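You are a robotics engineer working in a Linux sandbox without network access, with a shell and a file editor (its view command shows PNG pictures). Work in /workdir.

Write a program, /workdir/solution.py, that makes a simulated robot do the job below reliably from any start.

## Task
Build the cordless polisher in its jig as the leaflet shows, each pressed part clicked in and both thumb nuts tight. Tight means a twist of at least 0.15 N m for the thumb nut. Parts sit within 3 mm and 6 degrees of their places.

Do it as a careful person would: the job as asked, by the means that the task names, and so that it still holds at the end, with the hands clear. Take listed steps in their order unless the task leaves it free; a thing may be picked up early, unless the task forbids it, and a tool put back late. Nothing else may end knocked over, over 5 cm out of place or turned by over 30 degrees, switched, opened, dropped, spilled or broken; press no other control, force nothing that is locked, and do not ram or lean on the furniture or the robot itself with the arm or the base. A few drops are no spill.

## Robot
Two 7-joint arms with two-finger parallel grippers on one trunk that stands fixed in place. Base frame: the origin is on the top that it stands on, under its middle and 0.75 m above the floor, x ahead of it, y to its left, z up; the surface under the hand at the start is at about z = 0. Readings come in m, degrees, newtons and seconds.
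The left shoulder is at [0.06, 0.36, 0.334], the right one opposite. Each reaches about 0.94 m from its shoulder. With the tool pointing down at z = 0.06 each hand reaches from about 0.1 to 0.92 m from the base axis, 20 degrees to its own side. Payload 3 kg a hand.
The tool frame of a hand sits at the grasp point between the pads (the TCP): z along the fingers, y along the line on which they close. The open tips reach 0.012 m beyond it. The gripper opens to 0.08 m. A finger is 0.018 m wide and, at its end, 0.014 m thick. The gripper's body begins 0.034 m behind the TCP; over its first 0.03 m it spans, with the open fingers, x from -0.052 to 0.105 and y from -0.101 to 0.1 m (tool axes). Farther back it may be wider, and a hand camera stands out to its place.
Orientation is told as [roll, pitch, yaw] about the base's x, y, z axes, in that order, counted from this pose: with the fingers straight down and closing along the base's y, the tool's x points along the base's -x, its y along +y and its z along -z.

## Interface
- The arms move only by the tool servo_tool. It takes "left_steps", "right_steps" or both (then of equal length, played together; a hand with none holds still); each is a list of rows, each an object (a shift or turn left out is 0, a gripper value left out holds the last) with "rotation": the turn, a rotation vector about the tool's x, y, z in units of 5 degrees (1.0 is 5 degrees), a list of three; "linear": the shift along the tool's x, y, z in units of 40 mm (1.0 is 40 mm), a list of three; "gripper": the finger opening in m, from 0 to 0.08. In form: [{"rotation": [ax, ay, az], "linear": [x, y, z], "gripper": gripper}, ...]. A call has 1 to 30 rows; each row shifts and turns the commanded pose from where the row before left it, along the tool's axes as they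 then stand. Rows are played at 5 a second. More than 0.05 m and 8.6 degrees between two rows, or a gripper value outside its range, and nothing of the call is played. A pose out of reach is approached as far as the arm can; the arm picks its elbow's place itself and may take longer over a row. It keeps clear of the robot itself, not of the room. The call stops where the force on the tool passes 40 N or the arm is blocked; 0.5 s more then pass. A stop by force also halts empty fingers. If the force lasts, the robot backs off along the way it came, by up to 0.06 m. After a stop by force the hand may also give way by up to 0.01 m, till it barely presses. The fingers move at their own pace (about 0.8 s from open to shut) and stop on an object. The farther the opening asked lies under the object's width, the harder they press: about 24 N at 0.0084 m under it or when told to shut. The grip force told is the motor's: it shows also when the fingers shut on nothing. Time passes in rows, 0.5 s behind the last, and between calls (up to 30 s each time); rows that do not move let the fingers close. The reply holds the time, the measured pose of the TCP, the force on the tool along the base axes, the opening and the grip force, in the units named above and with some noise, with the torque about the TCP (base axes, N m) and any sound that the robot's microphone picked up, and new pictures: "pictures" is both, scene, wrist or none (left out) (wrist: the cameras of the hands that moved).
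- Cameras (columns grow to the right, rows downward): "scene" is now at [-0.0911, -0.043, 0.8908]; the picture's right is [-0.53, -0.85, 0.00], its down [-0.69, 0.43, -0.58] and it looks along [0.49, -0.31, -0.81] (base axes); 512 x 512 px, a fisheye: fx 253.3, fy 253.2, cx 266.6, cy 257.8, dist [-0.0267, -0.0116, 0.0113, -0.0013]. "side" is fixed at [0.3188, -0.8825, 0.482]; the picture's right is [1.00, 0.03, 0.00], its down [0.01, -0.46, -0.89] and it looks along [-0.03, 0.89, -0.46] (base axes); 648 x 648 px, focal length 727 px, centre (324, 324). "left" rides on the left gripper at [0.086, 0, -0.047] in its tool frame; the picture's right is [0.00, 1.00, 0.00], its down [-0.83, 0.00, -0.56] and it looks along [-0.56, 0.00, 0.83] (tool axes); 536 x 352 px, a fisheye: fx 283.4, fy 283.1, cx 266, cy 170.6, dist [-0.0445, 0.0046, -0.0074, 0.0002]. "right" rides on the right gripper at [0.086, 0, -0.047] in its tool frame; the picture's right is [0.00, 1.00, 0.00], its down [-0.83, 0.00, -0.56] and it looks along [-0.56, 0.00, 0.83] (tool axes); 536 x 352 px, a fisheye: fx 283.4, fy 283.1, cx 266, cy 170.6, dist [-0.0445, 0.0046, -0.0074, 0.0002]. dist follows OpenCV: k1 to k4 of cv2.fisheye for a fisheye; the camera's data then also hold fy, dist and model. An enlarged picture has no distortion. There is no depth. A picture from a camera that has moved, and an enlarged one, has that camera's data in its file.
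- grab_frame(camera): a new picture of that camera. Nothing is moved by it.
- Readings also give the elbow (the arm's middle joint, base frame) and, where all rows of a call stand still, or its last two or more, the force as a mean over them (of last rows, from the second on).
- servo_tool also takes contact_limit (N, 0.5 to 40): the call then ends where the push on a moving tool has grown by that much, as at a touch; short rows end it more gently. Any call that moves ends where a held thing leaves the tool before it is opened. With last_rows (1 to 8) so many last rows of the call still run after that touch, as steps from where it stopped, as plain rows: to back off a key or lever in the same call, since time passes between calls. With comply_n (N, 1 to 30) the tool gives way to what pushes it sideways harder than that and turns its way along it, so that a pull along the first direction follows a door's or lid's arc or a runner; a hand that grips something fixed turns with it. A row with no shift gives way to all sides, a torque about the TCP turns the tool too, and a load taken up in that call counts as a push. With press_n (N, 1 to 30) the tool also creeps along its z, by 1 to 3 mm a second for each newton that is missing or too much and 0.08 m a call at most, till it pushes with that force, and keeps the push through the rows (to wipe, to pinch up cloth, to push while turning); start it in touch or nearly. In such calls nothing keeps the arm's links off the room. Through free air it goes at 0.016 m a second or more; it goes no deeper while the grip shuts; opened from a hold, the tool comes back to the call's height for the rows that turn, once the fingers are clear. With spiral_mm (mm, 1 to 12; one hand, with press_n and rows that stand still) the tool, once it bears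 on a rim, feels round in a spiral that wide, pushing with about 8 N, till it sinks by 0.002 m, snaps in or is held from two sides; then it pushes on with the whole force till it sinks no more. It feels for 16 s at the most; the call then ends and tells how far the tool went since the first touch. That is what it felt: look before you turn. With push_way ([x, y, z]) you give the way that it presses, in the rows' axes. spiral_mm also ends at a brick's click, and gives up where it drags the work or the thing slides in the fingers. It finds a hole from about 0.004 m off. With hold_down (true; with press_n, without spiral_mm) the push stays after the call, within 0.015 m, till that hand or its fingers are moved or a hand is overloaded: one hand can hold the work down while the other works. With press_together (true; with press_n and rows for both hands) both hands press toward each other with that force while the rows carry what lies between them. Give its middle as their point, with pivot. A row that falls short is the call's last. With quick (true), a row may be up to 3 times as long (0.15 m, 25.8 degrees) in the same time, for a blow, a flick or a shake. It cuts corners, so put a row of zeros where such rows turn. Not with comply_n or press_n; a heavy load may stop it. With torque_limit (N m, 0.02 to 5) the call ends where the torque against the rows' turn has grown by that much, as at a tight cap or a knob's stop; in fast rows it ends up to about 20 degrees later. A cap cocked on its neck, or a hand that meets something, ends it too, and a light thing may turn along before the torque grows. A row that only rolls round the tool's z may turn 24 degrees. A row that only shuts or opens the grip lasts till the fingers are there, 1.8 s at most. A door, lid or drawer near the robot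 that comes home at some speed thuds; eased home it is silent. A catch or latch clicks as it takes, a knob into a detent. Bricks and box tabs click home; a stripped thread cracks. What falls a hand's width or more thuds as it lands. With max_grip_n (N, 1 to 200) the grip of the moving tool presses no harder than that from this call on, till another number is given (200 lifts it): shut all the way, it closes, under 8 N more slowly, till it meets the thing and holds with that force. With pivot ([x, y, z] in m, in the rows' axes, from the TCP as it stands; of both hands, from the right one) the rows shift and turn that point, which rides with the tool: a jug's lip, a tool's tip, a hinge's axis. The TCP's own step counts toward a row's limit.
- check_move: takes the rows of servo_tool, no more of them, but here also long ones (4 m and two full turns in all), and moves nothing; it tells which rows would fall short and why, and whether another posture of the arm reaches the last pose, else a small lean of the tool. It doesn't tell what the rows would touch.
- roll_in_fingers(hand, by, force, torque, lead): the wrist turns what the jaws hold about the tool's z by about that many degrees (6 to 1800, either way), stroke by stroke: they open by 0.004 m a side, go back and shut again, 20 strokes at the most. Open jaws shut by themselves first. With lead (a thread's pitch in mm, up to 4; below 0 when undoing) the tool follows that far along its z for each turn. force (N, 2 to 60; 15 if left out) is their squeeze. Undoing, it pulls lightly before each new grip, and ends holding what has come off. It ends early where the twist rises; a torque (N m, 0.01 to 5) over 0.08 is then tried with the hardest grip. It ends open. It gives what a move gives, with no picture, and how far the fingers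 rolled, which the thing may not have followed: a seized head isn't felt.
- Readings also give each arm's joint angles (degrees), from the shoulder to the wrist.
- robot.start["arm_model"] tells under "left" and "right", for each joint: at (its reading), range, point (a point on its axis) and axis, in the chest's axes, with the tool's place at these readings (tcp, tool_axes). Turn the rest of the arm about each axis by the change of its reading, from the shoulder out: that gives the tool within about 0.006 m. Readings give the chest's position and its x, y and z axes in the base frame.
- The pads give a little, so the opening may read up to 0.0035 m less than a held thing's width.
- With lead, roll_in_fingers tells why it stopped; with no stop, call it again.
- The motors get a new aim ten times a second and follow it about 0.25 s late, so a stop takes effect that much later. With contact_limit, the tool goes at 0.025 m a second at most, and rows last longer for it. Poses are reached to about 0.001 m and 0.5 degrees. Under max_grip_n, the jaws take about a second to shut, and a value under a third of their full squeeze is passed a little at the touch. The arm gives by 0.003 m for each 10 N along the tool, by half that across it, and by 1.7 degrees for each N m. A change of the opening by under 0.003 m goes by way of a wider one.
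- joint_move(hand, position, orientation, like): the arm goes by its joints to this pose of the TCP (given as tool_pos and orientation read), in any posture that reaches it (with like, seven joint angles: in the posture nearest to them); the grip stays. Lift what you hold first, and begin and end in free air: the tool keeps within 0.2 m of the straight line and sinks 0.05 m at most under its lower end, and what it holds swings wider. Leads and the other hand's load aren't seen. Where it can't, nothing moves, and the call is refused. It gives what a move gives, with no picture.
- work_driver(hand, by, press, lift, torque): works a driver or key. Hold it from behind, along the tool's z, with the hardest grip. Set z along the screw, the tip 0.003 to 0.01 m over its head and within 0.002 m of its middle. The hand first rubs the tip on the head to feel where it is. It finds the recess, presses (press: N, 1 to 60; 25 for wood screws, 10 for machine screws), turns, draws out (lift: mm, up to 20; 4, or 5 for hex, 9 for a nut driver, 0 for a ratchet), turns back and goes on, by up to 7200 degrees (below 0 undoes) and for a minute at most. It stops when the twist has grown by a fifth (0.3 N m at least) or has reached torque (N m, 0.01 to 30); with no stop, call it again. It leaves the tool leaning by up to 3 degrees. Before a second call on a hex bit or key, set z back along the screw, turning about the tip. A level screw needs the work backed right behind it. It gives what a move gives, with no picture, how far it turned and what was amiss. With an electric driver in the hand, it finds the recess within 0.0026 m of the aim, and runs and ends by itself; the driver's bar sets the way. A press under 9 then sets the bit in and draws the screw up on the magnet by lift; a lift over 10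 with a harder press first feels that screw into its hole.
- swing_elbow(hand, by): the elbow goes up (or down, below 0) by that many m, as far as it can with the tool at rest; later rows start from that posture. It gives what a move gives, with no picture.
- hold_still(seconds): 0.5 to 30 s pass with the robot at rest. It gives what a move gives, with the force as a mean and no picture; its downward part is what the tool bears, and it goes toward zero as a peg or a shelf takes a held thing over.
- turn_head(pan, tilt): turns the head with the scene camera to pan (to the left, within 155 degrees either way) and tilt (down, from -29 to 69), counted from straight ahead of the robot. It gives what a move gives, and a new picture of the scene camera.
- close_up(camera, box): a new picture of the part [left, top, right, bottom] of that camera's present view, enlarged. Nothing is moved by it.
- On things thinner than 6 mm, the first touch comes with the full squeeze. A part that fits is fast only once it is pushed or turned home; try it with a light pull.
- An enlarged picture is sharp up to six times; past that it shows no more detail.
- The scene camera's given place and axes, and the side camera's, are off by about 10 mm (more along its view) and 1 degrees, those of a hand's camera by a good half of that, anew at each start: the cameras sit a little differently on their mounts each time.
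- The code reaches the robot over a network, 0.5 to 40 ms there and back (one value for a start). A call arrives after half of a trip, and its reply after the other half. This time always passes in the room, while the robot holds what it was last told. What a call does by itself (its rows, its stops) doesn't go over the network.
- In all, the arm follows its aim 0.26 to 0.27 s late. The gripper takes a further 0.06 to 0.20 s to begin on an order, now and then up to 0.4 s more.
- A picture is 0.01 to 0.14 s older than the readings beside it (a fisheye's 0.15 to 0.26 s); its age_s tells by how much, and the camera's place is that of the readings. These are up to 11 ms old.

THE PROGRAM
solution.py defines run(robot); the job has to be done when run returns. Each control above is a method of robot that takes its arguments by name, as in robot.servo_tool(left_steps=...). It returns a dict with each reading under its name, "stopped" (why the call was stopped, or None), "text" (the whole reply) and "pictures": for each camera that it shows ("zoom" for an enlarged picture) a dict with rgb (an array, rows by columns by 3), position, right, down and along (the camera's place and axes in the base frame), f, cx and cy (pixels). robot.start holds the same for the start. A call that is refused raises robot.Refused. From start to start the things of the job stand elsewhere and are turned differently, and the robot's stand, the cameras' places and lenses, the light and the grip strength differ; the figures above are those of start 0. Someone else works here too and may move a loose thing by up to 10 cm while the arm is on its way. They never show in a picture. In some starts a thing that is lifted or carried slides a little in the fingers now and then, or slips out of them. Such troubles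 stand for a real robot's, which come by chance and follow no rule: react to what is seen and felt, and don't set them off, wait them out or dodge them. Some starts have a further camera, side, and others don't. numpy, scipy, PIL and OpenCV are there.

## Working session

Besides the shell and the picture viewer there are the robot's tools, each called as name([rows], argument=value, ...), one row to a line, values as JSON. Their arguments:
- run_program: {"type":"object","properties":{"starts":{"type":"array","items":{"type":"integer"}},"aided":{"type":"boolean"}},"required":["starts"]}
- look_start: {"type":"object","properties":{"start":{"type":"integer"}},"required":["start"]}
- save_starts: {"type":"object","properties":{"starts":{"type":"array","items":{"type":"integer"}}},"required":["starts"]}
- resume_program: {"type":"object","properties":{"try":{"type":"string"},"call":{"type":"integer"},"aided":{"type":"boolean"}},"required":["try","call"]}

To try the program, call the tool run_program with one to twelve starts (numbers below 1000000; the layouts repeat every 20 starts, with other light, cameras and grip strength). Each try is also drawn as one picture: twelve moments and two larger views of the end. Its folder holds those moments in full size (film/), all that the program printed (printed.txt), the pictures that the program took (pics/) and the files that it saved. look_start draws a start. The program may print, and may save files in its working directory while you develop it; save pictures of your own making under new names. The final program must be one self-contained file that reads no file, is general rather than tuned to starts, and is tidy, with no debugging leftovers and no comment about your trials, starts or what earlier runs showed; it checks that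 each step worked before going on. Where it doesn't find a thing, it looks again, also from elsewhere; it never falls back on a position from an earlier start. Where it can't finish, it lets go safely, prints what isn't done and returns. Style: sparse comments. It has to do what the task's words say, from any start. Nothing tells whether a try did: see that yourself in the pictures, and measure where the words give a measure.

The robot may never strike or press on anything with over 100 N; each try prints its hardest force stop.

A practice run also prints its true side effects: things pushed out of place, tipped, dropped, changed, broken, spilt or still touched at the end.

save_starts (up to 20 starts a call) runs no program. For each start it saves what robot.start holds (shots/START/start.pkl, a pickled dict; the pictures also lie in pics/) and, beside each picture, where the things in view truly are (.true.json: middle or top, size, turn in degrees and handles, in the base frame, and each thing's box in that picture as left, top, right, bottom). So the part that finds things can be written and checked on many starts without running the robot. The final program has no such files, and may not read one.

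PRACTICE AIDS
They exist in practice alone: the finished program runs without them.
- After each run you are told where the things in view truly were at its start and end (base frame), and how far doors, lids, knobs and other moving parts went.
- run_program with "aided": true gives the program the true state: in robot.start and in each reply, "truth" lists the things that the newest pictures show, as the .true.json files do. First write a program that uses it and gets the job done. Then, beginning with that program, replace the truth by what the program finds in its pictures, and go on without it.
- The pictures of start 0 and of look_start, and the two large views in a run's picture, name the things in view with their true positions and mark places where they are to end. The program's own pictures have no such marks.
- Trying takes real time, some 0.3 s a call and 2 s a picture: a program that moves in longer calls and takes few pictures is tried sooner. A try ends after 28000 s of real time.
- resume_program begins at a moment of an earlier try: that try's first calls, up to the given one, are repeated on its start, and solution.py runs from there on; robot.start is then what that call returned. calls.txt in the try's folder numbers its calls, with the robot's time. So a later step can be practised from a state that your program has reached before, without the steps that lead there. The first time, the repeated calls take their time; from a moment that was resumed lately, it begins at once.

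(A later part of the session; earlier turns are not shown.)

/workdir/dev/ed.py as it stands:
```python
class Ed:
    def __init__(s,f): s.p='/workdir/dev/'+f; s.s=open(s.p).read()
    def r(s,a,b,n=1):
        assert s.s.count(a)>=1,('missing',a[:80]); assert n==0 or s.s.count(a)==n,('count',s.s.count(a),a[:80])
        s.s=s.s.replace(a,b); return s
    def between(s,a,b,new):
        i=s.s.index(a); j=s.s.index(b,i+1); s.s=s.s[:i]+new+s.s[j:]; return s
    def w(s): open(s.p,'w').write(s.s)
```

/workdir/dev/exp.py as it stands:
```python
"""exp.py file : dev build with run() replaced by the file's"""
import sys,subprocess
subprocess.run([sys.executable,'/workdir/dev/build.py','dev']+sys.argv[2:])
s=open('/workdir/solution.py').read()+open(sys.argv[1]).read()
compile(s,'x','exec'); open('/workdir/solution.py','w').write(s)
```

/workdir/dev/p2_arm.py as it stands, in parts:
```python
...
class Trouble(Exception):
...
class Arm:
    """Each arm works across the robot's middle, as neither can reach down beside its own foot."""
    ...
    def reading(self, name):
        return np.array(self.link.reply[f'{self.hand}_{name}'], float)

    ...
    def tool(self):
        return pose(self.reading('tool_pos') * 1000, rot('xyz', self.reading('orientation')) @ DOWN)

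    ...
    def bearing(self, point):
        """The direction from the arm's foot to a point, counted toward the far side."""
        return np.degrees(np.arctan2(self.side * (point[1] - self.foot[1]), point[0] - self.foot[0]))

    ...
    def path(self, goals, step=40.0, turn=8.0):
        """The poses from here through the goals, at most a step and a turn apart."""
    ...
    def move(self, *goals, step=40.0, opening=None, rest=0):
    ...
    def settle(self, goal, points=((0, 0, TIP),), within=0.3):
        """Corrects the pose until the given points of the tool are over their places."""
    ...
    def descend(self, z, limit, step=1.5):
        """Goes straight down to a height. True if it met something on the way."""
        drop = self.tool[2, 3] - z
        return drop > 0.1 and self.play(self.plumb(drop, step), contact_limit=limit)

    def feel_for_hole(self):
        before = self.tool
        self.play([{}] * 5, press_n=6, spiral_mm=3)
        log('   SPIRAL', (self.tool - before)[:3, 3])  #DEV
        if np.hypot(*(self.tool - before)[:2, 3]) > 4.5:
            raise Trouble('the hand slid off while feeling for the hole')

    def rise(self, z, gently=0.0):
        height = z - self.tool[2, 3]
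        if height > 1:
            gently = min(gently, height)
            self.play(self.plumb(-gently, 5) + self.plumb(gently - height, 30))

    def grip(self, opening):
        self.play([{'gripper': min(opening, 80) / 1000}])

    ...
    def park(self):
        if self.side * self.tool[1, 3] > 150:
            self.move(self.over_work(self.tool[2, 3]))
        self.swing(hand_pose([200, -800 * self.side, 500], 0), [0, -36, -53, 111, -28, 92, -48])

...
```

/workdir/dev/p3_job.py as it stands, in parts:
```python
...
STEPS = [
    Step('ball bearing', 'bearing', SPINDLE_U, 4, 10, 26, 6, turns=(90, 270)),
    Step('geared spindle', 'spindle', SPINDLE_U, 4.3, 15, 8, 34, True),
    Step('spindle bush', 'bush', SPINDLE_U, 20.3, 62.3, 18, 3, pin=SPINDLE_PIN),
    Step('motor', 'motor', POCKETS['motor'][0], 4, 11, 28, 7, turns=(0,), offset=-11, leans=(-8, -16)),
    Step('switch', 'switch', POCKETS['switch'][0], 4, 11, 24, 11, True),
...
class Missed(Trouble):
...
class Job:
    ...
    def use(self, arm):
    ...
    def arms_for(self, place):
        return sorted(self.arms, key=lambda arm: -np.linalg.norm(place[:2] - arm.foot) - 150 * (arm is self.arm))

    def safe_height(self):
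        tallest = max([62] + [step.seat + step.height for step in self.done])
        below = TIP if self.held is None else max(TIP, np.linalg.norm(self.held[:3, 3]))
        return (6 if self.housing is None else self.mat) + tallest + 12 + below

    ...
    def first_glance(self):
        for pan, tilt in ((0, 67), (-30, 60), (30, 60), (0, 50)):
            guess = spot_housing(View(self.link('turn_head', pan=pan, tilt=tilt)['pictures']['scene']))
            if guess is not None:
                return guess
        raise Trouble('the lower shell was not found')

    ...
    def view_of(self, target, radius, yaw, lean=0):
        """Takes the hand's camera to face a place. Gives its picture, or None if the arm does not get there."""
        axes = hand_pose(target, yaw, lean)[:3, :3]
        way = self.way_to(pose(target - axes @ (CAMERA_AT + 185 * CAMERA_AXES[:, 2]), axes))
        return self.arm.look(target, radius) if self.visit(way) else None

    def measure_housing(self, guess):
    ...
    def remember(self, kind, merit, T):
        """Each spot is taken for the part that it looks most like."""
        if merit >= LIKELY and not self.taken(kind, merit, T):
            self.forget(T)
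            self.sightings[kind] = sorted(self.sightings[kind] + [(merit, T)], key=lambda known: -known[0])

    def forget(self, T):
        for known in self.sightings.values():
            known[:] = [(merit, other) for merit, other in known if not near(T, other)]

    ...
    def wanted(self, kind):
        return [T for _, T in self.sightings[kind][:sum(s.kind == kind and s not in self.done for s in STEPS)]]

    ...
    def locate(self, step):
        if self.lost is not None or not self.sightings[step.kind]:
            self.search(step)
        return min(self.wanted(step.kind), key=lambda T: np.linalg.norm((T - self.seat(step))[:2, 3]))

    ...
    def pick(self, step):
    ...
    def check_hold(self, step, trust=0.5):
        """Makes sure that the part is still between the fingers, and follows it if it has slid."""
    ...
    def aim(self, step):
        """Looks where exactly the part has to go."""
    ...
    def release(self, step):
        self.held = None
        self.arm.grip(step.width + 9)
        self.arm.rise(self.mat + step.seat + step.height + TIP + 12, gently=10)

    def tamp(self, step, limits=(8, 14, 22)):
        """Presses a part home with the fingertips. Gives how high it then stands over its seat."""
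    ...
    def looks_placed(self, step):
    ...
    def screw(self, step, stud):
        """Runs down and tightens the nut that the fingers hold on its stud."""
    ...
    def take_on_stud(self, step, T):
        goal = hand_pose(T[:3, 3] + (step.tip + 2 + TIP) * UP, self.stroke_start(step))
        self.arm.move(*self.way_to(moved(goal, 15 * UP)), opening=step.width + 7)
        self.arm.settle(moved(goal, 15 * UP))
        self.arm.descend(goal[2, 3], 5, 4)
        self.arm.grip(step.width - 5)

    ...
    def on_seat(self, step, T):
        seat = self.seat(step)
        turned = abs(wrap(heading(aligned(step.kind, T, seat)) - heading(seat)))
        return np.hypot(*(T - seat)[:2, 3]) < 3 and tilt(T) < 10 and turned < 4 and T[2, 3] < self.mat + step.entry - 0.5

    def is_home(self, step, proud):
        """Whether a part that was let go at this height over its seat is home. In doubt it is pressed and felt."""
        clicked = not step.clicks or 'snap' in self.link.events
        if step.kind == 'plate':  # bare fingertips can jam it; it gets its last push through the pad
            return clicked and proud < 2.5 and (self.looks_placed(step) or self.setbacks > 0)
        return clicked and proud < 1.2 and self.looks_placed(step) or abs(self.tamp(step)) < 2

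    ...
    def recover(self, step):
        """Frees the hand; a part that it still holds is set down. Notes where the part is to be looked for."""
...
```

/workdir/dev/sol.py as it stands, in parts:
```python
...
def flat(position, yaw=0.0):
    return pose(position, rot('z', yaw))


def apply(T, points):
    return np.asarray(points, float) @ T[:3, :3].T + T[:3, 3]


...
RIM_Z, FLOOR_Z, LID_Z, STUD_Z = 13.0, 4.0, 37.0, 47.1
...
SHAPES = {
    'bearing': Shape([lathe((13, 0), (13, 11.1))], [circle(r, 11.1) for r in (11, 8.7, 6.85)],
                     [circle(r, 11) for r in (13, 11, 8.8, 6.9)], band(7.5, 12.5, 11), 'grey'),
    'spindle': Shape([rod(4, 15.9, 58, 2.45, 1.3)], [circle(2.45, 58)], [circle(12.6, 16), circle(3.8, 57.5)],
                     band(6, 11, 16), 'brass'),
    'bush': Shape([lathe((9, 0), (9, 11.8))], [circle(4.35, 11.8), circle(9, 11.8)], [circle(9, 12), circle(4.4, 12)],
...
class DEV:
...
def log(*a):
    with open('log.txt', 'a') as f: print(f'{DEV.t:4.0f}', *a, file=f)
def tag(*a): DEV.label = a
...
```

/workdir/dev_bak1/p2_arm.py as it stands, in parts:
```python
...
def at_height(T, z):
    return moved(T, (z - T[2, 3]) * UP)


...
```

```bash
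cd /workdir; cat > /tmp/e3.py <<'EOF'
import sys; sys.path.insert(0,'/workdir/dev')
from ed import Ed
Ed('p2_arm.py').between("    def feel_for_hole(self):","    def rise(",'''    def feel_for_hole(self):
        before = self.tool
        self.play([{}] * 5, press_n=6, spiral_mm=3, push_way=(-before[2, :3]).tolist())
        *aside, rise = (self.tool - before)[:3, 3]
        log('   SPIRAL', (self.tool - before)[:3, 3])  #DEV
        if np.hypot(*aside) > 4.5 and not (rise < -4 and 'snap' in self.link.events):
            raise Trouble('the hand slid off while feeling for the hole')

''').w()
e=Ed('p3_job.py')
e.between("    def insert(self, step, seat, trust=0.5):","    def release(self, step):",'''    def holding_at(self, step, seat, height, shift=(0, 0)):
        """The hand's pose with the held part at a height over the mat, in line with its seat."""
        return at_height(seat, self.mat) @ flat([*shift, height]) @ np.linalg.inv(self.held)

    def load_height(self):
        return (self.arm.tool @ self.held)[2, 3] - self.mat

    def lower(self, step, height, limit, pace=1.5):
        """Lowers the held part to a height, fingers permitting. True if it met something on the way."""
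        height = max(height, RIM_Z + 0.8 - step.tip)
        return self.arm.descend(self.arm.tool[2, 3] + height - self.load_height(), limit, pace)

    def ease(self, step):
        """Lets a wide part slide in the fingers when its catch snatches it."""
        if step.kind in ('plate', 'pad'):
            self.arm.grip(self.arm.gap - 3.6)
            log('   eased', self.arm.gap, self.arm.reading('gripper_force'))  #DEV

    def enter(self, step, seat, trust):
        """Starts the held part into its pocket or onto its pin."""
        arm = self.arm
        self.carry(step, self.holding_at(step, seat, step.entry + 13))
        self.check_hold(step, trust)
        self.ease(step)
        ends = apply(self.held, [[u, 0, 0] for u in ((110, -124) if step.kind == 'lid' else (0,))])

        def blocked(limit):
            met = self.lower(step, step.entry - 4, limit)
            log('   entry %.1f' % (self.load_height() - step.entry), limit, met, arm.reading('force'))  #DEV
            return met and self.load_height() > step.entry - 1.5
        # A part that is held off its middle would turn in the fingers if it were pushed or dragged round.
        for shift in ((0, 0), (-1, 0), (1, 0), (0, 0.9), (0, -0.9)) if step.offset else ((0, 0),):
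            above = self.holding_at(step, seat, step.entry + 4, shift)
            arm.rise(above[2, 3])
            arm.move(above, step=10)
            arm.settle(above, ends)
            if not blocked(4) or not step.offset and not blocked(8):
                return
        if not step.offset:
            arm.feel_for_hole()
        if self.load_height() > step.entry - 1.8:
            raise Missed(f'the {step.name} did not go in')

    def push_home(self, step):
        for tries_left in (2, 1, 0):
            self.lower(step, step.seat + 4, 6, 3)
            self.lower(step, step.seat - 2.5, 8)
            log('   seat %.1f' % (self.load_height() - step.seat), self.arm.reading('force'))  #DEV
            if self.load_height() < step.seat + 5 or step.clicks and 'snap' in self.link.events:
                break
            if not tries_left or step.offset:
                raise Missed(f'the {step.name} stuck on its way in')
            self.arm.feel_for_hole()
        if step.clicks and 'snap' not in self.link.events:
            self.lower(step, step.seat - (6 if step.kind in ('plate', 'pad') else 2.5), 16)
            log('   seat harder %.1f' % (self.load_height() - step.seat), self.arm.reading('force'))  #DEV

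    def insert(self, step, seat, trust=0.5):
        """Puts the held part in as far as the fingers can take it."""
        self.enter(step, seat, trust)
        if step.kind != 'nut':
            self.push_home(step)

''')
e.between("    def is_home(self, step, proud):","    def recover(self, step):",'''    def is_home(self, step, proud):
        """Whether a part that was let go at this height over its seat is home. In doubt it is pressed and felt."""
        clicked = not step.clicks or 'snap' in self.link.events
        if step.kind == 'plate':  # fingertips on top of it can jam it, so it is only ever pushed by its rim
            return proud < (2.5 if clicked else 1.2) and (self.looks_placed(step) or self.setbacks > 0)
        return clicked and proud < 1.2 and self.looks_placed(step) or abs(self.tamp(step)) < 2

    def build(self, step):
        T = self.locate(step)
        self.use(self.arms_for(T[:3, 3])[0])
        if not self.on_seat(step, T) or step is self.stuck and step.kind not in ('nut', 'plate'):
            seat = self.aim(step)
            self.pick(step)
            try:
                self.insert(step, seat)
            except Missed:
                log('   MISSED')  #DEV
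                self.arm.rise(self.safe_height(), gently=30)
                seat = self.aim(step)
                self.insert(step, seat, trust=1)
        elif step.kind == 'plate':
            seat = T
            self.pick(step)
            self.ease(step)
            self.push_home(step)
        else:
            seat = T
            self.forget(T)
            if step.kind == 'nut':
                self.take_on_stud(step, T)
        self.lost, proud = seat[:3, 3], np.inf
        if step.kind == 'nut':
            self.screw(step, seat[:2, 3])
            proud = 0
        elif self.held is not None:
            proud = self.load_height() - step.seat
        if proud < np.inf:
            self.release(step)
        if not self.is_home(step, proud):
            self.stuck = step
            raise Trouble(f'the {step.name} is not in its place')
        self.lost = None
        self.done.append(step)

''')
e.w()
EOF
python /tmp/e3.py
cat > /tmp/drop.py <<'EOF'

TRUE=dict(bearing=[(307,155)],spindle=[(232,155)],bush=[(227,215)],motor=[(227,280)],ring=[(227,355)],speed=[(307,215)],switch=[(307,270)],battery=[(302,355)],wheel=[(209,60)],button=[(209,-120)],nut=[(227,-210),(227,-265)],plate=[(230,-345)],pad=[(230,-430)],lid=[(316,-327)])
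def things():
    th = DEV.things
    while isinstance(th, dict): th = th.get('things') or next(iter(th.values()), None)
    return th or []
def quick_begin(job):
    for arm in job.arms: arm.rise(420)
    job.arms[1].park()
    guess = job.first_glance()
    for arm in job.arms:
        job.use(arm); job.measure_housing(guess if job.housing is None else job.housing)
    for k, ps in TRUE.items():
        job.sightings[k] = [(0.95, flat([*p, job.mat], 90)) for p in ps]
    job.homes = {kind: job.wanted(kind) for kind in SHAPES}
_play, _carry = Arm.play, Job.carry
INJ = dict(on=False, armed=False)
def play(self, rows, **o):
    if INJ['on'] and len(rows) > 6 and any(abs(np.array(r.get('linear', [0, 0, 0]))[:2]).max() > 0.2 for r in rows):
        INJ['on'] = INJ['armed'] = False
        k = int(INJ['rng'].integers(0, len(rows) - 1))
        rows = rows[:k] + [dict(rows[k], gripper=min(self.gap + 12, 80) / 1000)] + rows[k + 1:k + 3]
        _play(self, rows); self.link.events.add('left the tool')
        log('   DROP row', k, self.tool[:3, 3])
        raise Trouble('injected: the held thing left the tool')
    return _play(self, rows, **o)
def carry(self, step, goal):
    INJ['on'] = INJ['armed']
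    try: _carry(self, step, goal)
    finally: INJ['on'] = False
Arm.play, Job.carry = play, carry
def true_of(job, step, near_to):
    th = [t for t in things() if t['name'] in step.name]
    return min(th, key=lambda t: np.linalg.norm(np.array(t['centre'][:2]) * 1000 - near_to[:2])) if th else None
EOF
cat /tmp/drop.py > /tmp/x.py; cat >> /tmp/x.py <<'EOF'
def run(robot):
    job = Job(robot); quick_begin(job)
    seed = int(abs(job.housing[0, 3]) * 1e5) % 100000
    rng = INJ['rng'] = np.random.default_rng(seed)
    late = robot.start['left_tool_pos'][0] * 1e4 % 2 < 1
    log('late', late)
    for i, step in enumerate(STEPS):
        job.setbacks = 0
        if DEV.t > 760: break
        log('==', step.name, 'call', DEV.count)
        try:
            if late and i < 8:
                if step.kind in ('motor', 'battery', 'bush'): continue
                job.build(step); continue
            for rep in range(3):
                INJ['armed'] = True
                try: job.build(step); break
                except Trouble as t:
                    log('TROUBLE', t); job.recover(step)
                    if 'injected' not in str(t): break
                place = job.lost; job.lost = None; job.setbacks = 1
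                job.link('grab_frame', camera=job.arm.hand)
                t = true_of(job, step, place)
                if t is None: job.link('grab_frame', camera='scene'); t = true_of(job, step, place)
                if t is None: log('LAND', step.kind, 'unseen'); break
                c = np.array(t['centre']) * 1000
                log('LAND', step.kind, c, 'from', c[:2] - place[:2], 'h %.0f' % (place[2] - job.mat), 'yaw', t.get('yaw'), 'tilt', t.get('tilt'), t.get('size'))
                if not (150 < c[0] < 370) or c[2] < 0: break
                if t.get('tilt', 0) > 3 or rep == 2:
                    job.use(job.arms_for(c)[0]); arm = job.arm; n = 0
                    for twist, lean in ((10, 0), (100, 0), (55, 0), (145, 0), (-40, -20), (40, -20), (0, -35)):
                        tag('data', step.kind, c, t)
                        if n < 4 and job.view_of(c, 55 + 50 * (step.kind == 'lid'), arm.side * (arm.bearing(c) + twist), lean): n += 1
                    job.fixtures.append(flat(c)); break
                job.remember(step.kind, 1.0, flat(np.r_[c[:2], c[2] - step.height / 2], t['yaw'] + 180) @ flat([-5 * (step.kind == 'motor'), 0, 0]))
        except Trouble as t:
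            log('TROUBLE2', t)
            try: job.recover(step)
            except Trouble: pass
        job.lost = None
        if step not in job.done and step.kind != 'nut': job.sightings[step.kind] = []
        if step.kind == 'nut' and step not in job.done: job.sightings['nut'] = [s for s in job.sightings['nut'] if s[0] < 1]
    job.arm.rise(250)
EOF
python dev/exp.py /tmp/x.py
```

```text
(no output)
```

run_program(starts=[1,2,3,4,5,6,7,8,9,10,11,12], aided=true)

```text
start 1: the program ran to its end; ended at 828 s after 661 calls; force stops 0; side effects: none; picture: runs/032_start1/film.png
truly, at the start (base frame, m): ball bearing middle [0.307, 0.155, 0.012], turned -90.0 degrees; spindle bush middle [0.227, 0.215, 0.012], turned -90.0 degrees; motor middle [0.227, 0.285, 0.017], turned -90.0 degrees; battery pack middle [0.302, 0.355, 0.016], turned -90.0 degrees; top shell middle [0.316, -0.327, 0.018], turned -90.0 degrees; balance ring middle [0.227, 0.355, 0.012], turned -90.0 degrees; geared spindle middle [0.232, 0.155, 0.035], turned -90.0 degrees; speed control middle [0.307, 0.215, 0.028], turned -90.0 degrees; switch middle [0.307, 0.27, 0.028], turned -90.0 degrees; thumb nut middle [0.227, -0.21, 0.012], turned -90.0 degrees; thumb nut middle [0.227, -0.265, 0.012], turned -90.0 degrees; speed wheel middle [0.209, 0.06, 0.012], turned -90.0 degrees; power button middle [0.209, -0.12, 0.012], turned -90.0 degrees; backing plate middle [0.23, -0.345, 0.02], turned -90.0 degrees; polishing pad middle [0.23, -0.43, 0.017], turned -90.0 degrees; white helmet right vent slider middle [0.702, -0.182, 0.246], slid to -0.0 (shut 0.0, open 0.009)
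truly, at the end (base frame, m): ball bearing middle [0.273, 0.081, 0.016], turned 47.0 degrees; spindle bush middle [0.262, 0.095, 0.022], turned -115.0 degrees; motor middle [0.272, 0.038, 0.021], turned -91.0 degrees; battery pack middle [0.291, 0.047, 0.045], turned -98.0 degrees; top shell middle [0.32, -0.273, 0.025], turned -93.0 degrees; balance ring middle [0.274, 0.167, 0.012], turned -109.0 degrees; geared spindle middle [0.212, 0.139, 0.016], turned -151.0 degrees; speed control middle [0.295, 0.083, 0.031], turned -69.0 degrees; switch middle [0.33, 0.079, 0.014], turned 18.0 degrees; thumb nut middle [0.213, -0.165, 0.012], turned -100.0 degrees; thumb nut middle [0.271, -0.154, 0.049], turned 62.0 degrees; speed wheel middle [0.222, -0.038, 0.012], turned -87.0 degrees; power button middle [0.272, -0.057, 0.019], turned -2.0 degrees; backing plate middle [0.263, -0.031, 0.03], turned -6.0 degrees; polishing pad middle [0.251, -0.124, 0.044], turned -63.0 degrees; polisher housing middle [0.272, -0.03, 0.03], turned -90.0 degrees
truly, parts that move: white helmet right vent slider slides from 0 (shut) to 9 (open) mm: -0 at the start, -0 to -0 on the way, -0 at the end; red helmet visor turns from 0 (shut) to 75 (open) degrees: 39.6 at the start, 39.6 to 39.6 on the way, 39.6 at the end

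start 2: the program ran to its end; ended at 793 s after 620 calls; force stops 0; side effects: none; picture: runs/032_start2/film.png
truly, at the start (base frame, m): ball bearing middle [0.307, 0.155, 0.012], turned -90.0 degrees; spindle bush middle [0.227, 0.215, 0.012], turned -90.0 degrees; motor middle [0.227, 0.285, 0.017], turned -90.0 degrees; battery pack middle [0.302, 0.355, 0.016], turned -90.0 degrees; top shell middle [0.316, -0.327, 0.018], turned -90.0 degrees; balance ring middle [0.227, 0.355, 0.012], turned -90.0 degrees; geared spindle middle [0.232, 0.155, 0.035], turned -90.0 degrees; speed control middle [0.307, 0.215, 0.028], turned -90.0 degrees; switch middle [0.307, 0.27, 0.028], turned -90.0 degrees; thumb nut middle [0.227, -0.21, 0.012], turned -90.0 degrees; thumb nut middle [0.227, -0.265, 0.012], turned -90.0 degrees; speed wheel middle [0.209, 0.06, 0.012], turned -90.0 degrees; power button middle [0.209, -0.12, 0.012], turned -90.0 degrees; backing plate middle [0.23, -0.345, 0.02], turned -90.0 degrees; polishing pad middle [0.23, -0.43, 0.017], turned -90.0 degrees; white helmet right vent slider middle [0.702, -0.182, 0.246], slid to -0.0 (shut 0.0, open 0.009)
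truly, at the end (base frame, m): ball bearing middle [0.309, 0.138, 0.012], turned -59.0 degrees; spindle bush middle [0.307, 0.163, 0.012], turned 26.0 degrees; motor middle [0.286, 0.156, 0.02], turned -92.0 degrees; battery pack middle [0.272, -0.108, 0.02], turned -90.0 degrees; top shell middle [0.38, -0.013, 0.016], turned -98.0 degrees; balance ring middle [0.249, 0.201, 0.012], turned -116.0 degrees; geared spindle middle [0.284, 0.081, 0.038], turned -120.0 degrees; speed control middle [0.308, 0.189, 0.028], turned -87.0 degrees; switch middle [0.34, 0.11, 0.014], turned -140.0 degrees; thumb nut middle [0.251, -0.049, 0.024], turned 148.0 degrees; thumb nut middle [0.272, -0.153, 0.049], turned 56.0 degrees; speed wheel middle [0.272, -0.03, 0.016], turned 13.0 degrees; power button middle [0.276, -0.056, 0.016], turned -158.0 degrees; backing plate middle [0.275, 0.043, 0.027], turned -51.0 degrees; polishing pad middle [0.223, -0.234, 0.017], turned 27.0 degrees; paper cup middle [0.414, -0.227, 0.028], turned -90.0 degrees
truly, parts that move: white helmet right vent slider slides from 0 (shut) to 9 (open) mm: -0 at the start, -0 to -0 on the way, -0 at the end; red helmet visor turns from 0 (shut) to 75 (open) degrees: 39.6 at the start, 39.6 to 39.6 on the way, 39.6 at the end

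start 3: the program ran to its end; ended at 599 s after 484 calls; force stops 0; side effects: none; picture: runs/032_start3/film.png
truly, at the start (base frame, m): ball bearing middle [0.307, 0.155, 0.012], turned -90.0 degrees; spindle bush middle [0.227, 0.215, 0.012], turned -90.0 degrees; motor middle [0.227, 0.285, 0.017], turned -90.0 degrees; battery pack middle [0.302, 0.355, 0.016], turned -90.0 degrees; top shell middle [0.316, -0.327, 0.018], turned -90.0 degrees; balance ring middle [0.227, 0.355, 0.012], turned -90.0 degrees; geared spindle middle [0.232, 0.155, 0.035], turned -90.0 degrees; speed control middle [0.307, 0.215, 0.028], turned -90.0 degrees; switch middle [0.307, 0.27, 0.028], turned -90.0 degrees; thumb nut middle [0.227, -0.21, 0.012], turned -90.0 degrees; thumb nut middle [0.227, -0.265, 0.012], turned -90.0 degrees; speed wheel middle [0.209, 0.06, 0.012], turned -90.0 degrees; power button middle [0.209, -0.12, 0.012], turned -90.0 degrees; backing plate middle [0.23, -0.345, 0.02], turned -90.0 degrees; polishing pad middle [0.23, -0.43, 0.017], turned -90.0 degrees; white helmet right vent slider middle [0.702, -0.182, 0.246], slid to -0.0 (shut 0.0, open 0.009)
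truly, at the end (base frame, m): ball bearing middle [0.272, 0.08, 0.016], turned 46.0 degrees; spindle bush middle [0.227, 0.215, 0.012], turned -90.0 degrees; motor middle [0.227, 0.285, 0.017], turned -90.0 degrees; battery pack middle [0.302, 0.355, 0.016], turned -90.0 degrees; top shell middle [0.273, -0.031, 0.031], turned -90.0 degrees; balance ring middle [0.271, 0.167, 0.012], turned 137.0 degrees; geared spindle middle [0.272, 0.08, 0.039], turned -120.0 degrees; speed control middle [0.272, -0.031, 0.032], turned -90.0 degrees; switch middle [0.272, -0.058, 0.032], turned -90.0 degrees; thumb nut middle [0.211, -0.121, 0.015], turned -167.0 degrees; thumb nut middle [0.272, -0.155, 0.049], turned 39.0 degrees; speed wheel middle [0.219, 0.001, 0.014], turned -8.0 degrees; power button middle [0.225, -0.061, 0.012], turned -71.0 degrees; backing plate middle [0.272, 0.08, 0.07], turned -35.0 degrees; polishing pad middle [0.252, -0.199, 0.023], turned -63.0 degrees; paper cup middle [0.414, -0.227, 0.028], turned -90.0 degrees
truly, parts that move: white helmet right vent slider slides from 0 (shut) to 9 (open) mm: -0 at the start, -0 to -0 on the way, -0 at the end; red helmet right vent slider slides from 0 (shut) to 9 (open) mm: -0 at the start, -0 to -0 on the way, -0 at the end

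start 4: the program ran to its end; ended at 837 s after 646 calls; force stops 2, the hardest at 55 N; side effects: none; picture: runs/032_start4/film.png
truly, at the start (base frame, m): ball bearing middle [0.307, 0.155, 0.012], turned -90.0 degrees; spindle bush middle [0.227, 0.215, 0.012], turned -90.0 degrees; motor middle [0.227, 0.285, 0.017], turned -90.0 degrees; battery pack middle [0.302, 0.355, 0.016], turned -90.0 degrees; top shell middle [0.316, -0.327, 0.018], turned -90.0 degrees; balance ring middle [0.227, 0.355, 0.012], turned -90.0 degrees; geared spindle middle [0.232, 0.155, 0.035], turned -90.0 degrees; speed control middle [0.307, 0.215, 0.028], turned -90.0 degrees; switch middle [0.307, 0.27, 0.028], turned -90.0 degrees; thumb nut middle [0.227, -0.21, 0.012], turned -90.0 degrees; thumb nut middle [0.227, -0.265, 0.012], turned -90.0 degrees; speed wheel middle [0.209, 0.06, 0.012], turned -90.0 degrees; power button middle [0.209, -0.12, 0.012], turned -90.0 degrees; backing plate middle [0.23, -0.345, 0.02], turned -90.0 degrees; polishing pad middle [0.23, -0.43, 0.017], turned -90.0 degrees; white helmet right vent slider middle [0.702, -0.182, 0.246], slid to -0.0 (shut 0.0, open 0.009)
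truly, at the end (base frame, m): ball bearing middle [0.271, 0.083, 0.023], turned 27.0 degrees; spindle bush middle [0.256, 0.161, 0.012], turned -46.0 degrees; motor middle [0.269, 0.038, 0.025], turned -82.0 degrees; battery pack middle [0.335, 0.077, 0.016], turned -70.0 degrees; top shell middle [0.255, -0.083, 0.038], turned -61.0 degrees; balance ring middle [0.227, 0.355, 0.012], turned -90.0 degrees; geared spindle middle [0.282, 0.062, 0.023], turned -153.0 degrees; speed control middle [0.275, 0.155, 0.015], turned 121.0 degrees; switch middle [0.323, 0.142, 0.018], turned -54.0 degrees; thumb nut middle [0.227, -0.209, 0.012], turned -21.0 degrees; thumb nut middle [0.254, -0.2, 0.012], turned -12.0 degrees; speed wheel middle [0.209, 0.06, 0.012], turned -90.0 degrees; power button middle [0.209, -0.12, 0.012], turned -90.0 degrees; backing plate middle [0.23, -0.345, 0.02], turned -90.0 degrees; polishing pad middle [0.23, -0.43, 0.017], turned -90.0 degrees; paper cup middle [0.414, -0.227, 0.028], turned -90.0 degrees
truly, parts that move: white helmet right vent slider slides from 0 (shut) to 9 (open) mm: -0 at the start, -0 to -0 on the way, -0 at the end; red helmet right vent slider slides from 0 (shut) to 9 (open) mm: -0 at the start, -0 to -0 on the way, -0 at the end
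second thumb nut: stopped in row 11 (left hand): the force on the tool passed its limit at 40 N (the readings are from after the stop); the commanded pose is now the measured one

start 5: the program ran to its end; ended at 637 s after 500 calls; force stops 0; side effects: none; picture: runs/032_start5/film.png
truly, at the start (base frame, m): ball bearing middle [0.307, 0.155, 0.012], turned -90.0 degrees; spindle bush middle [0.227, 0.215, 0.012], turned -90.0 degrees; motor middle [0.227, 0.285, 0.017], turned -90.0 degrees; battery pack middle [0.302, 0.355, 0.016], turned -90.0 degrees; top shell middle [0.316, -0.327, 0.018], turned -90.0 degrees; balance ring middle [0.227, 0.355, 0.012], turned -90.0 degrees; geared spindle middle [0.232, 0.155, 0.035], turned -90.0 degrees; speed control middle [0.307, 0.215, 0.028], turned -90.0 degrees; switch middle [0.307, 0.27, 0.028], turned -90.0 degrees; thumb nut middle [0.227, -0.21, 0.012], turned -90.0 degrees; thumb nut middle [0.227, -0.265, 0.012], turned -90.0 degrees; speed wheel middle [0.209, 0.06, 0.012], turned -90.0 degrees; power button middle [0.209, -0.12, 0.012], turned -90.0 degrees; backing plate middle [0.23, -0.345, 0.02], turned -90.0 degrees; polishing pad middle [0.23, -0.43, 0.017], turned -90.0 degrees; red helmet right vent slider middle [0.643, 0.419, 0.207], slid to -0.0 (shut 0.0, open 0.009)
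truly, at the end (base frame, m): ball bearing middle [0.272, 0.08, 0.016], turned 46.0 degrees; spindle bush middle [0.227, 0.215, 0.012], turned -90.0 degrees; motor middle [0.227, 0.285, 0.017], turned -90.0 degrees; battery pack middle [0.302, 0.355, 0.016], turned -90.0 degrees; top shell middle [0.271, -0.029, 0.031], turned -90.0 degrees; balance ring middle [0.273, 0.081, 0.049], turned -147.0 degrees; geared spindle middle [0.272, 0.08, 0.039], turned -121.0 degrees; speed control middle [0.272, -0.03, 0.032], turned -91.0 degrees; switch middle [0.272, -0.057, 0.032], turned -90.0 degrees; thumb nut middle [0.275, -0.01, 0.052], turned -17.0 degrees; thumb nut middle [0.271, -0.154, 0.049], turned 39.0 degrees; speed wheel middle [0.272, -0.03, 0.05], turned 15.0 degrees; power button middle [0.214, -0.094, 0.012], turned -123.0 degrees; backing plate middle [0.224, -0.019, 0.025], turned -66.0 degrees; polishing pad middle [0.181, -0.136, 0.016], turned -131.0 degrees; polisher housing middle [0.272, -0.03, 0.03], turned -90.0 degrees
truly, parts that move: red helmet right vent slider slides from 0 (shut) to 9 (open) mm: -0 at the start, -0 to -0 on the way, -0 at the end; white helmet right vent slider slides from 0 (shut) to 9 (open) mm: -0 at the start, -0 to -0 on the way, -0 at the end

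start 6: the program ran to its end; ended at 595 s after 461 calls; force stops 0; side effects: none; picture: runs/032_start6/film.png
truly, at the start (base frame, m): ball bearing middle [0.307, 0.155, 0.012], turned -90.0 degrees; spindle bush middle [0.227, 0.215, 0.012], turned -90.0 degrees; motor middle [0.227, 0.285, 0.017], turned -90.0 degrees; battery pack middle [0.302, 0.355, 0.016], turned -90.0 degrees; top shell middle [0.316, -0.327, 0.018], turned -90.0 degrees; balance ring middle [0.227, 0.355, 0.012], turned -90.0 degrees; geared spindle middle [0.232, 0.155, 0.035], turned -90.0 degrees; speed control middle [0.307, 0.215, 0.028], turned -90.0 degrees; switch middle [0.307, 0.27, 0.028], turned -90.0 degrees; thumb nut middle [0.227, -0.21, 0.012], turned -90.0 degrees; thumb nut middle [0.227, -0.265, 0.012], turned -90.0 degrees; speed wheel middle [0.209, 0.06, 0.012], turned -90.0 degrees; power button middle [0.209, -0.12, 0.012], turned -90.0 degrees; backing plate middle [0.23, -0.345, 0.02], turned -90.0 degrees; polishing pad middle [0.23, -0.43, 0.017], turned -90.0 degrees; white helmet right vent slider middle [0.702, -0.182, 0.246], slid to -0.0 (shut 0.0, open 0.009)
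truly, at the end (base frame, m): ball bearing middle [0.273, 0.08, 0.016], turned 46.0 degrees; spindle bush middle [0.227, 0.215, 0.012], turned -90.0 degrees; motor middle [0.227, 0.285, 0.017], turned -90.0 degrees; battery pack middle [0.302, 0.355, 0.016], turned -90.0 degrees; top shell middle [0.273, -0.03, 0.031], turned -90.0 degrees; balance ring middle [0.273, 0.238, 0.012], turned -100.0 degrees; geared spindle middle [0.273, 0.08, 0.039], turned -121.0 degrees; speed control middle [0.272, -0.03, 0.032], turned -90.0 degrees; switch middle [0.272, -0.057, 0.032], turned -90.0 degrees; thumb nut middle [0.229, -0.21, 0.012], turned -82.0 degrees; thumb nut middle [0.272, -0.154, 0.049], turned 39.0 degrees; speed wheel middle [0.272, -0.03, 0.05], turned 12.0 degrees; power button middle [0.203, -0.088, 0.014], turned 60.0 degrees; backing plate middle [0.178, -0.123, 0.014], turned -122.0 degrees; polishing pad middle [0.162, 0.001, 0.011], turned 145.0 degrees; polisher housing middle [0.272, -0.03, 0.03], turned -90.0 degrees
truly, parts that move: white helmet right vent slider slides from 0 (shut) to 9 (open) mm: -0 at the start, -0 to -0 on the way, -0 at the end; red helmet right vent slider slides from 0 (shut) to 9 (open) mm: -0 at the start, -0 to -0 on the way, -0 at the end

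start 7: the program ran to its end; ended at 626 s after 504 calls; force stops 0; side effects: none; picture: runs/032_start7/film.png
truly, at the start (base frame, m): ball bearing middle [0.307, 0.155, 0.012], turned -90.0 degrees; spindle bush middle [0.227, 0.215, 0.012], turned -90.0 degrees; motor middle [0.227, 0.285, 0.017], turned -90.0 degrees; battery pack middle [0.302, 0.355, 0.016], turned -90.0 degrees; top shell middle [0.316, -0.327, 0.018], turned -90.0 degrees; balance ring middle [0.227, 0.355, 0.012], turned -90.0 degrees; geared spindle middle [0.232, 0.155, 0.035], turned -90.0 degrees; speed control middle [0.307, 0.215, 0.028], turned -90.0 degrees; switch middle [0.307, 0.27, 0.028], turned -90.0 degrees; thumb nut middle [0.227, -0.21, 0.012], turned -90.0 degrees; thumb nut middle [0.227, -0.265, 0.012], turned -90.0 degrees; speed wheel middle [0.209, 0.06, 0.012], turned -90.0 degrees; power button middle [0.209, -0.12, 0.012], turned -90.0 degrees; backing plate middle [0.23, -0.345, 0.02], turned -90.0 degrees; polishing pad middle [0.23, -0.43, 0.017], turned -90.0 degrees; white helmet right vent slider middle [0.702, -0.182, 0.246], slid to -0.0 (shut 0.0, open 0.009)
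truly, at the end (base frame, m): ball bearing middle [0.272, 0.08, 0.016], turned 44.0 degrees; spindle bush middle [0.227, 0.215, 0.012], turned -90.0 degrees; motor middle [0.227, 0.285, 0.017], turned -90.0 degrees; battery pack middle [0.302, 0.355, 0.016], turned -90.0 degrees; top shell middle [0.272, -0.03, 0.031], turned -90.0 degrees; balance ring middle [0.263, 0.142, 0.012], turned -125.0 degrees; geared spindle middle [0.273, 0.079, 0.039], turned -120.0 degrees; speed control middle [0.272, -0.031, 0.032], turned -90.0 degrees; switch middle [0.272, -0.058, 0.032], turned -90.0 degrees; thumb nut middle [0.259, -0.023, 0.052], turned 93.0 degrees; thumb nut middle [0.272, -0.155, 0.049], turned 40.0 degrees; speed wheel middle [0.177, 0.019, 0.008], turned -89.0 degrees; power button middle [0.272, -0.058, 0.051], turned 5.0 degrees; backing plate middle [0.411, -0.003, 0.017], turned -174.0 degrees; polishing pad middle [0.105, 0.111, 0.026], turned -40.0 degrees; polisher housing middle [0.272, -0.031, 0.03], turned -90.0 degrees
truly, parts that move: white helmet right vent slider slides from 0 (shut) to 9 (open) mm: -0 at the start, -0 to -0 on the way, -0 at the end; red helmet right vent slider slides from 0 (shut) to 9 (open) mm: -0 at the start, -0 to -0 on the way, -0 at the end

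start 8: the program ran to its end; ended at 651 s after 515 calls; force stops 0; side effects: none; picture: runs/032_start8/film.png
truly, at the start (base frame, m): ball bearing middle [0.307, 0.155, 0.012], turned -90.0 degrees; spindle bush middle [0.227, 0.215, 0.012], turned -90.0 degrees; motor middle [0.227, 0.285, 0.017], turned -90.0 degrees; battery pack middle [0.302, 0.355, 0.016], turned -90.0 degrees; top shell middle [0.316, -0.327, 0.018], turned -90.0 degrees; balance ring middle [0.227, 0.355, 0.012], turned -90.0 degrees; geared spindle middle [0.232, 0.155, 0.035], turned -90.0 degrees; speed control middle [0.307, 0.215, 0.028], turned -90.0 degrees; switch middle [0.307, 0.27, 0.028], turned -90.0 degrees; thumb nut middle [0.227, -0.21, 0.012], turned -90.0 degrees; thumb nut middle [0.227, -0.265, 0.012], turned -90.0 degrees; speed wheel middle [0.209, 0.06, 0.012], turned -90.0 degrees; power button middle [0.209, -0.12, 0.012], turned -90.0 degrees; backing plate middle [0.23, -0.345, 0.02], turned -90.0 degrees; polishing pad middle [0.23, -0.43, 0.017], turned -90.0 degrees; white helmet right vent slider middle [0.702, -0.182, 0.246], slid to -0.0 (shut 0.0, open 0.009)
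truly, at the end (base frame, m): ball bearing middle [0.273, 0.08, 0.016], turned 45.0 degrees; spindle bush middle [0.227, 0.215, 0.012], turned -90.0 degrees; motor middle [0.227, 0.285, 0.017], turned -90.0 degrees; battery pack middle [0.302, 0.355, 0.016], turned -90.0 degrees; top shell middle [0.272, -0.03, 0.031], turned -90.0 degrees; balance ring middle [0.266, 0.165, 0.012], turned 140.0 degrees; geared spindle middle [0.273, 0.081, 0.039], turned -120.0 degrees; speed control middle [0.272, -0.029, 0.032], turned -91.0 degrees; switch middle [0.272, -0.057, 0.032], turned -90.0 degrees; thumb nut middle [0.229, -0.168, 0.012], turned -102.0 degrees; thumb nut middle [0.272, -0.153, 0.049], turned 44.0 degrees; speed wheel middle [0.272, -0.029, 0.05], turned 11.0 degrees; power button middle [0.272, -0.057, 0.051], turned 1.0 degrees; backing plate middle [0.256, 0.031, 0.056], turned 30.0 degrees; polishing pad middle [0.269, 0.062, 0.077], turned -37.0 degrees; polisher housing middle [0.272, -0.029, 0.03], turned -90.0 degrees
truly, parts that move: white helmet right vent slider slides from 0 (shut) to 9 (open) mm: -0 at the start, -0 to -0 on the way, -0 at the end; red helmet right vent slider slides from 0 (shut) to 9 (open) mm: -0 at the start, -0 to -0 on the way, -0 at the end

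start 9: the program ran to its end; ended at 694 s after 579 calls; force stops 0; side effects: none; picture: runs/032_start9/film.png
truly, at the start (base frame, m): ball bearing middle [0.307, 0.155, 0.012], turned -90.0 degrees; spindle bush middle [0.227, 0.215, 0.012], turned -90.0 degrees; motor middle [0.227, 0.285, 0.017], turned -90.0 degrees; battery pack middle [0.302, 0.355, 0.016], turned -90.0 degrees; top shell middle [0.316, -0.327, 0.018], turned -90.0 degrees; balance ring middle [0.227, 0.355, 0.012], turned -90.0 degrees; geared spindle middle [0.232, 0.155, 0.035], turned -90.0 degrees; speed control middle [0.307, 0.215, 0.028], turned -90.0 degrees; switch middle [0.307, 0.27, 0.028], turned -90.0 degrees; thumb nut middle [0.227, -0.21, 0.012], turned -90.0 degrees; thumb nut middle [0.227, -0.265, 0.012], turned -90.0 degrees; speed wheel middle [0.209, 0.06, 0.012], turned -90.0 degrees; power button middle [0.209, -0.12, 0.012], turned -90.0 degrees; backing plate middle [0.23, -0.345, 0.02], turned -90.0 degrees; polishing pad middle [0.23, -0.43, 0.017], turned -90.0 degrees; white helmet right vent slider middle [0.702, -0.182, 0.246], slid to -0.0 (shut 0.0, open 0.009)
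truly, at the end (base frame, m): ball bearing middle [0.271, 0.079, 0.016], turned 46.0 degrees; spindle bush middle [0.325, 0.171, 0.012], turned -113.0 degrees; motor middle [0.269, 0.147, 0.02], turned -105.0 degrees; battery pack middle [0.271, -0.109, 0.02], turned -90.0 degrees; top shell middle [0.362, -0.072, 0.031], turned -128.0 degrees; balance ring middle [0.237, 0.118, 0.021], turned 86.0 degrees; geared spindle middle [0.272, 0.08, 0.039], turned -124.0 degrees; speed control middle [0.305, 0.03, 0.04], turned -47.0 degrees; switch middle [0.259, 0.018, 0.029], turned -90.0 degrees; thumb nut middle [0.202, -0.141, 0.015], turned 17.0 degrees; thumb nut middle [0.228, -0.263, 0.012], turned -98.0 degrees; speed wheel middle [0.267, -0.009, 0.018], turned -178.0 degrees; power button middle [0.206, -0.119, 0.012], turned -99.0 degrees; backing plate middle [0.268, 0.05, 0.03], turned -28.0 degrees; polishing pad middle [0.262, -0.056, 0.036], turned -49.0 degrees; polisher housing middle [0.271, -0.03, 0.03], turned -90.0 degrees
truly, parts that move: white helmet right vent slider slides from 0 (shut) to 9 (open) mm: -0 at the start, -0 to -0 on the way, -0 at the end; red helmet right vent slider slides from 0 (shut) to 9 (open) mm: -0 at the start, -0 to -0 on the way, -0 at the end

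start 10: the program ran to its end; ended at 663 s after 510 calls; force stops 0; side effects: none; picture: runs/032_start10/film.png
truly, at the start (base frame, m): ball bearing middle [0.307, 0.155, 0.012], turned -90.0 degrees; spindle bush middle [0.227, 0.215, 0.012], turned -90.0 degrees; motor middle [0.227, 0.285, 0.017], turned -90.0 degrees; battery pack middle [0.302, 0.355, 0.016], turned -90.0 degrees; top shell middle [0.316, -0.327, 0.018], turned -90.0 degrees; balance ring middle [0.227, 0.355, 0.012], turned -90.0 degrees; geared spindle middle [0.232, 0.155, 0.035], turned -90.0 degrees; speed control middle [0.307, 0.215, 0.028], turned -90.0 degrees; switch middle [0.307, 0.27, 0.028], turned -90.0 degrees; thumb nut middle [0.227, -0.21, 0.012], turned -90.0 degrees; thumb nut middle [0.227, -0.265, 0.012], turned -90.0 degrees; speed wheel middle [0.209, 0.06, 0.012], turned -90.0 degrees; power button middle [0.209, -0.12, 0.012], turned -90.0 degrees; backing plate middle [0.23, -0.345, 0.02], turned -90.0 degrees; polishing pad middle [0.23, -0.43, 0.017], turned -90.0 degrees; red helmet right vent slider middle [0.643, 0.419, 0.207], slid to -0.0 (shut 0.0, open 0.009)
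truly, at the end (base frame, m): ball bearing middle [0.272, 0.08, 0.016], turned 11.0 degrees; spindle bush middle [0.225, 0.213, 0.012], turned -90.0 degrees; motor middle [0.227, 0.285, 0.017], turned -90.0 degrees; battery pack middle [0.302, 0.355, 0.016], turned -90.0 degrees; top shell middle [0.272, -0.03, 0.031], turned -90.0 degrees; balance ring middle [0.242, 0.222, 0.018], turned -92.0 degrees; geared spindle middle [0.269, 0.028, 0.022], turned 156.0 degrees; speed control middle [0.272, -0.03, 0.032], turned -90.0 degrees; switch middle [0.272, -0.057, 0.032], turned -90.0 degrees; thumb nut middle [0.216, -0.092, 0.012], turned -150.0 degrees; thumb nut middle [0.271, -0.154, 0.049], turned 39.0 degrees; speed wheel middle [0.272, -0.03, 0.05], turned -12.0 degrees; power button middle [0.194, -0.134, 0.014], turned -146.0 degrees; backing plate middle [0.29, -0.398, 0.02], turned -87.0 degrees; polishing pad middle [0.273, 0.08, 0.054], turned -21.0 degrees; polisher housing middle [0.272, -0.03, 0.03], turned -90.0 degrees
truly, parts that move: red helmet right vent slider slides from 0 (shut) to 9 (open) mm: -0 at the start, -0 to -0 on the way, -0 at the end; white helmet right vent slider slides from 0 (shut) to 9 (open) mm: -0 at the start, -0 to -0 on the way, -0 at the end

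start 11: the program ran to its end; ended at 743 s after 540 calls; force stops 0; side effects: none; picture: runs/032_start11/film.png
truly, at the start (base frame, m): ball bearing middle [0.307, 0.155, 0.012], turned -90.0 degrees; spindle bush middle [0.227, 0.215, 0.012], turned -90.0 degrees; motor middle [0.227, 0.285, 0.017], turned -90.0 degrees; battery pack middle [0.302, 0.355, 0.016], turned -90.0 degrees; top shell middle [0.316, -0.327, 0.018], turned -90.0 degrees; balance ring middle [0.227, 0.355, 0.012], turned -90.0 degrees; geared spindle middle [0.232, 0.155, 0.035], turned -90.0 degrees; speed control middle [0.307, 0.215, 0.028], turned -90.0 degrees; switch middle [0.307, 0.27, 0.028], turned -90.0 degrees; thumb nut middle [0.227, -0.21, 0.012], turned -90.0 degrees; thumb nut middle [0.227, -0.265, 0.012], turned -90.0 degrees; speed wheel middle [0.209, 0.06, 0.012], turned -90.0 degrees; power button middle [0.209, -0.12, 0.012], turned -90.0 degrees; backing plate middle [0.23, -0.345, 0.02], turned -90.0 degrees; polishing pad middle [0.23, -0.43, 0.017], turned -90.0 degrees; red helmet right vent slider middle [0.643, 0.419, 0.207], slid to -0.0 (shut 0.0, open 0.009)
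truly, at the end (base frame, m): ball bearing middle [0.271, 0.08, 0.016], turned 47.0 degrees; spindle bush middle [0.227, 0.215, 0.012], turned -90.0 degrees; motor middle [0.227, 0.285, 0.017], turned -90.0 degrees; battery pack middle [0.306, 0.358, 0.016], turned -86.0 degrees; top shell middle [0.271, -0.03, 0.031], turned -90.0 degrees; balance ring middle [0.271, 0.315, 0.012], turned 32.0 degrees; geared spindle middle [0.271, 0.08, 0.039], turned -120.0 degrees; speed control middle [0.271, -0.03, 0.032], turned -90.0 degrees; switch middle [0.271, -0.058, 0.032], turned -90.0 degrees; thumb nut middle [0.271, 0.001, 0.049], turned 151.0 degrees; thumb nut middle [0.271, -0.154, 0.049], turned 42.0 degrees; speed wheel middle [0.271, -0.03, 0.05], turned 17.0 degrees; power button middle [0.271, -0.058, 0.051], turned 2.0 degrees; backing plate middle [0.197, -0.006, 0.019], turned -142.0 degrees; polishing pad middle [0.268, 0.028, 0.061], turned -38.0 degrees; polisher housing middle [0.271, -0.03, 0.03], turned -90.0 degrees
truly, parts that move: red helmet right vent slider slides from 0 (shut) to 9 (open) mm: -0 at the start, -0 to -0 on the way, -0 at the end; white helmet visor turns from 0 (shut) to 75 (open) degrees: -0 at the start, -0 to -0 on the way, -0 at the end
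balance ring: injected: the held thing left the tool

start 12: the program ran to its end; ended at 734 s after 623 calls; force stops 0; side effects: none; picture: runs/032_start12/film.png
truly, at the start (base frame, m): ball bearing middle [0.307, 0.155, 0.012], turned -90.0 degrees; spindle bush middle [0.227, 0.215, 0.012], turned -90.0 degrees; motor middle [0.227, 0.285, 0.017], turned -90.0 degrees; battery pack middle [0.302, 0.355, 0.016], turned -90.0 degrees; top shell middle [0.316, -0.327, 0.018], turned -90.0 degrees; balance ring middle [0.227, 0.355, 0.012], turned -90.0 degrees; geared spindle middle [0.232, 0.155, 0.035], turned -90.0 degrees; speed control middle [0.307, 0.215, 0.028], turned -90.0 degrees; switch middle [0.307, 0.27, 0.028], turned -90.0 degrees; thumb nut middle [0.227, -0.21, 0.012], turned -90.0 degrees; thumb nut middle [0.227, -0.265, 0.012], turned -90.0 degrees; speed wheel middle [0.209, 0.06, 0.012], turned -90.0 degrees; power button middle [0.209, -0.12, 0.012], turned -90.0 degrees; backing plate middle [0.23, -0.345, 0.02], turned -90.0 degrees; polishing pad middle [0.23, -0.43, 0.017], turned -90.0 degrees; white helmet right vent slider middle [0.702, -0.182, 0.246], slid to -0.0 (shut 0.0, open 0.009)
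truly, at the end (base frame, m): ball bearing middle [0.272, 0.081, 0.016], turned 44.0 degrees; spindle bush middle [0.285, 0.164, 0.014], turned -173.0 degrees; motor middle [0.263, 0.134, 0.02], turned -156.0 degrees; battery pack middle [0.343, 0.055, 0.016], turned -29.0 degrees; top shell middle [0.34, -0.074, 0.03], turned -121.0 degrees; balance ring middle [0.255, 0.172, 0.012], turned -137.0 degrees; geared spindle middle [0.271, 0.081, 0.039], turned -129.0 degrees; speed control middle [0.282, -0.047, 0.026], turned -4.0 degrees; switch middle [0.322, 0.147, 0.014], turned -11.0 degrees; thumb nut middle [0.266, -0.094, 0.019], turned -90.0 degrees; thumb nut middle [0.227, -0.265, 0.012], turned -97.0 degrees; speed wheel middle [0.267, -0.009, 0.016], turned -5.0 degrees; power button middle [0.266, -0.076, 0.024], turned 7.0 degrees; backing plate middle [0.228, -0.133, 0.023], turned -70.0 degrees; polishing pad middle [0.253, -0.1, 0.046], turned -50.0 degrees; polisher housing middle [0.272, -0.029, 0.03], turned -90.0 degrees
truly, parts that move: white helmet right vent slider slides from 0 (shut) to 9 (open) mm: -0 at the start, -0 to -0 on the way, -0 at the end; red helmet right vent slider slides from 0 (shut) to 9 (open) mm: -0 at the start, -0 to -0 on the way, -0 at the end
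```

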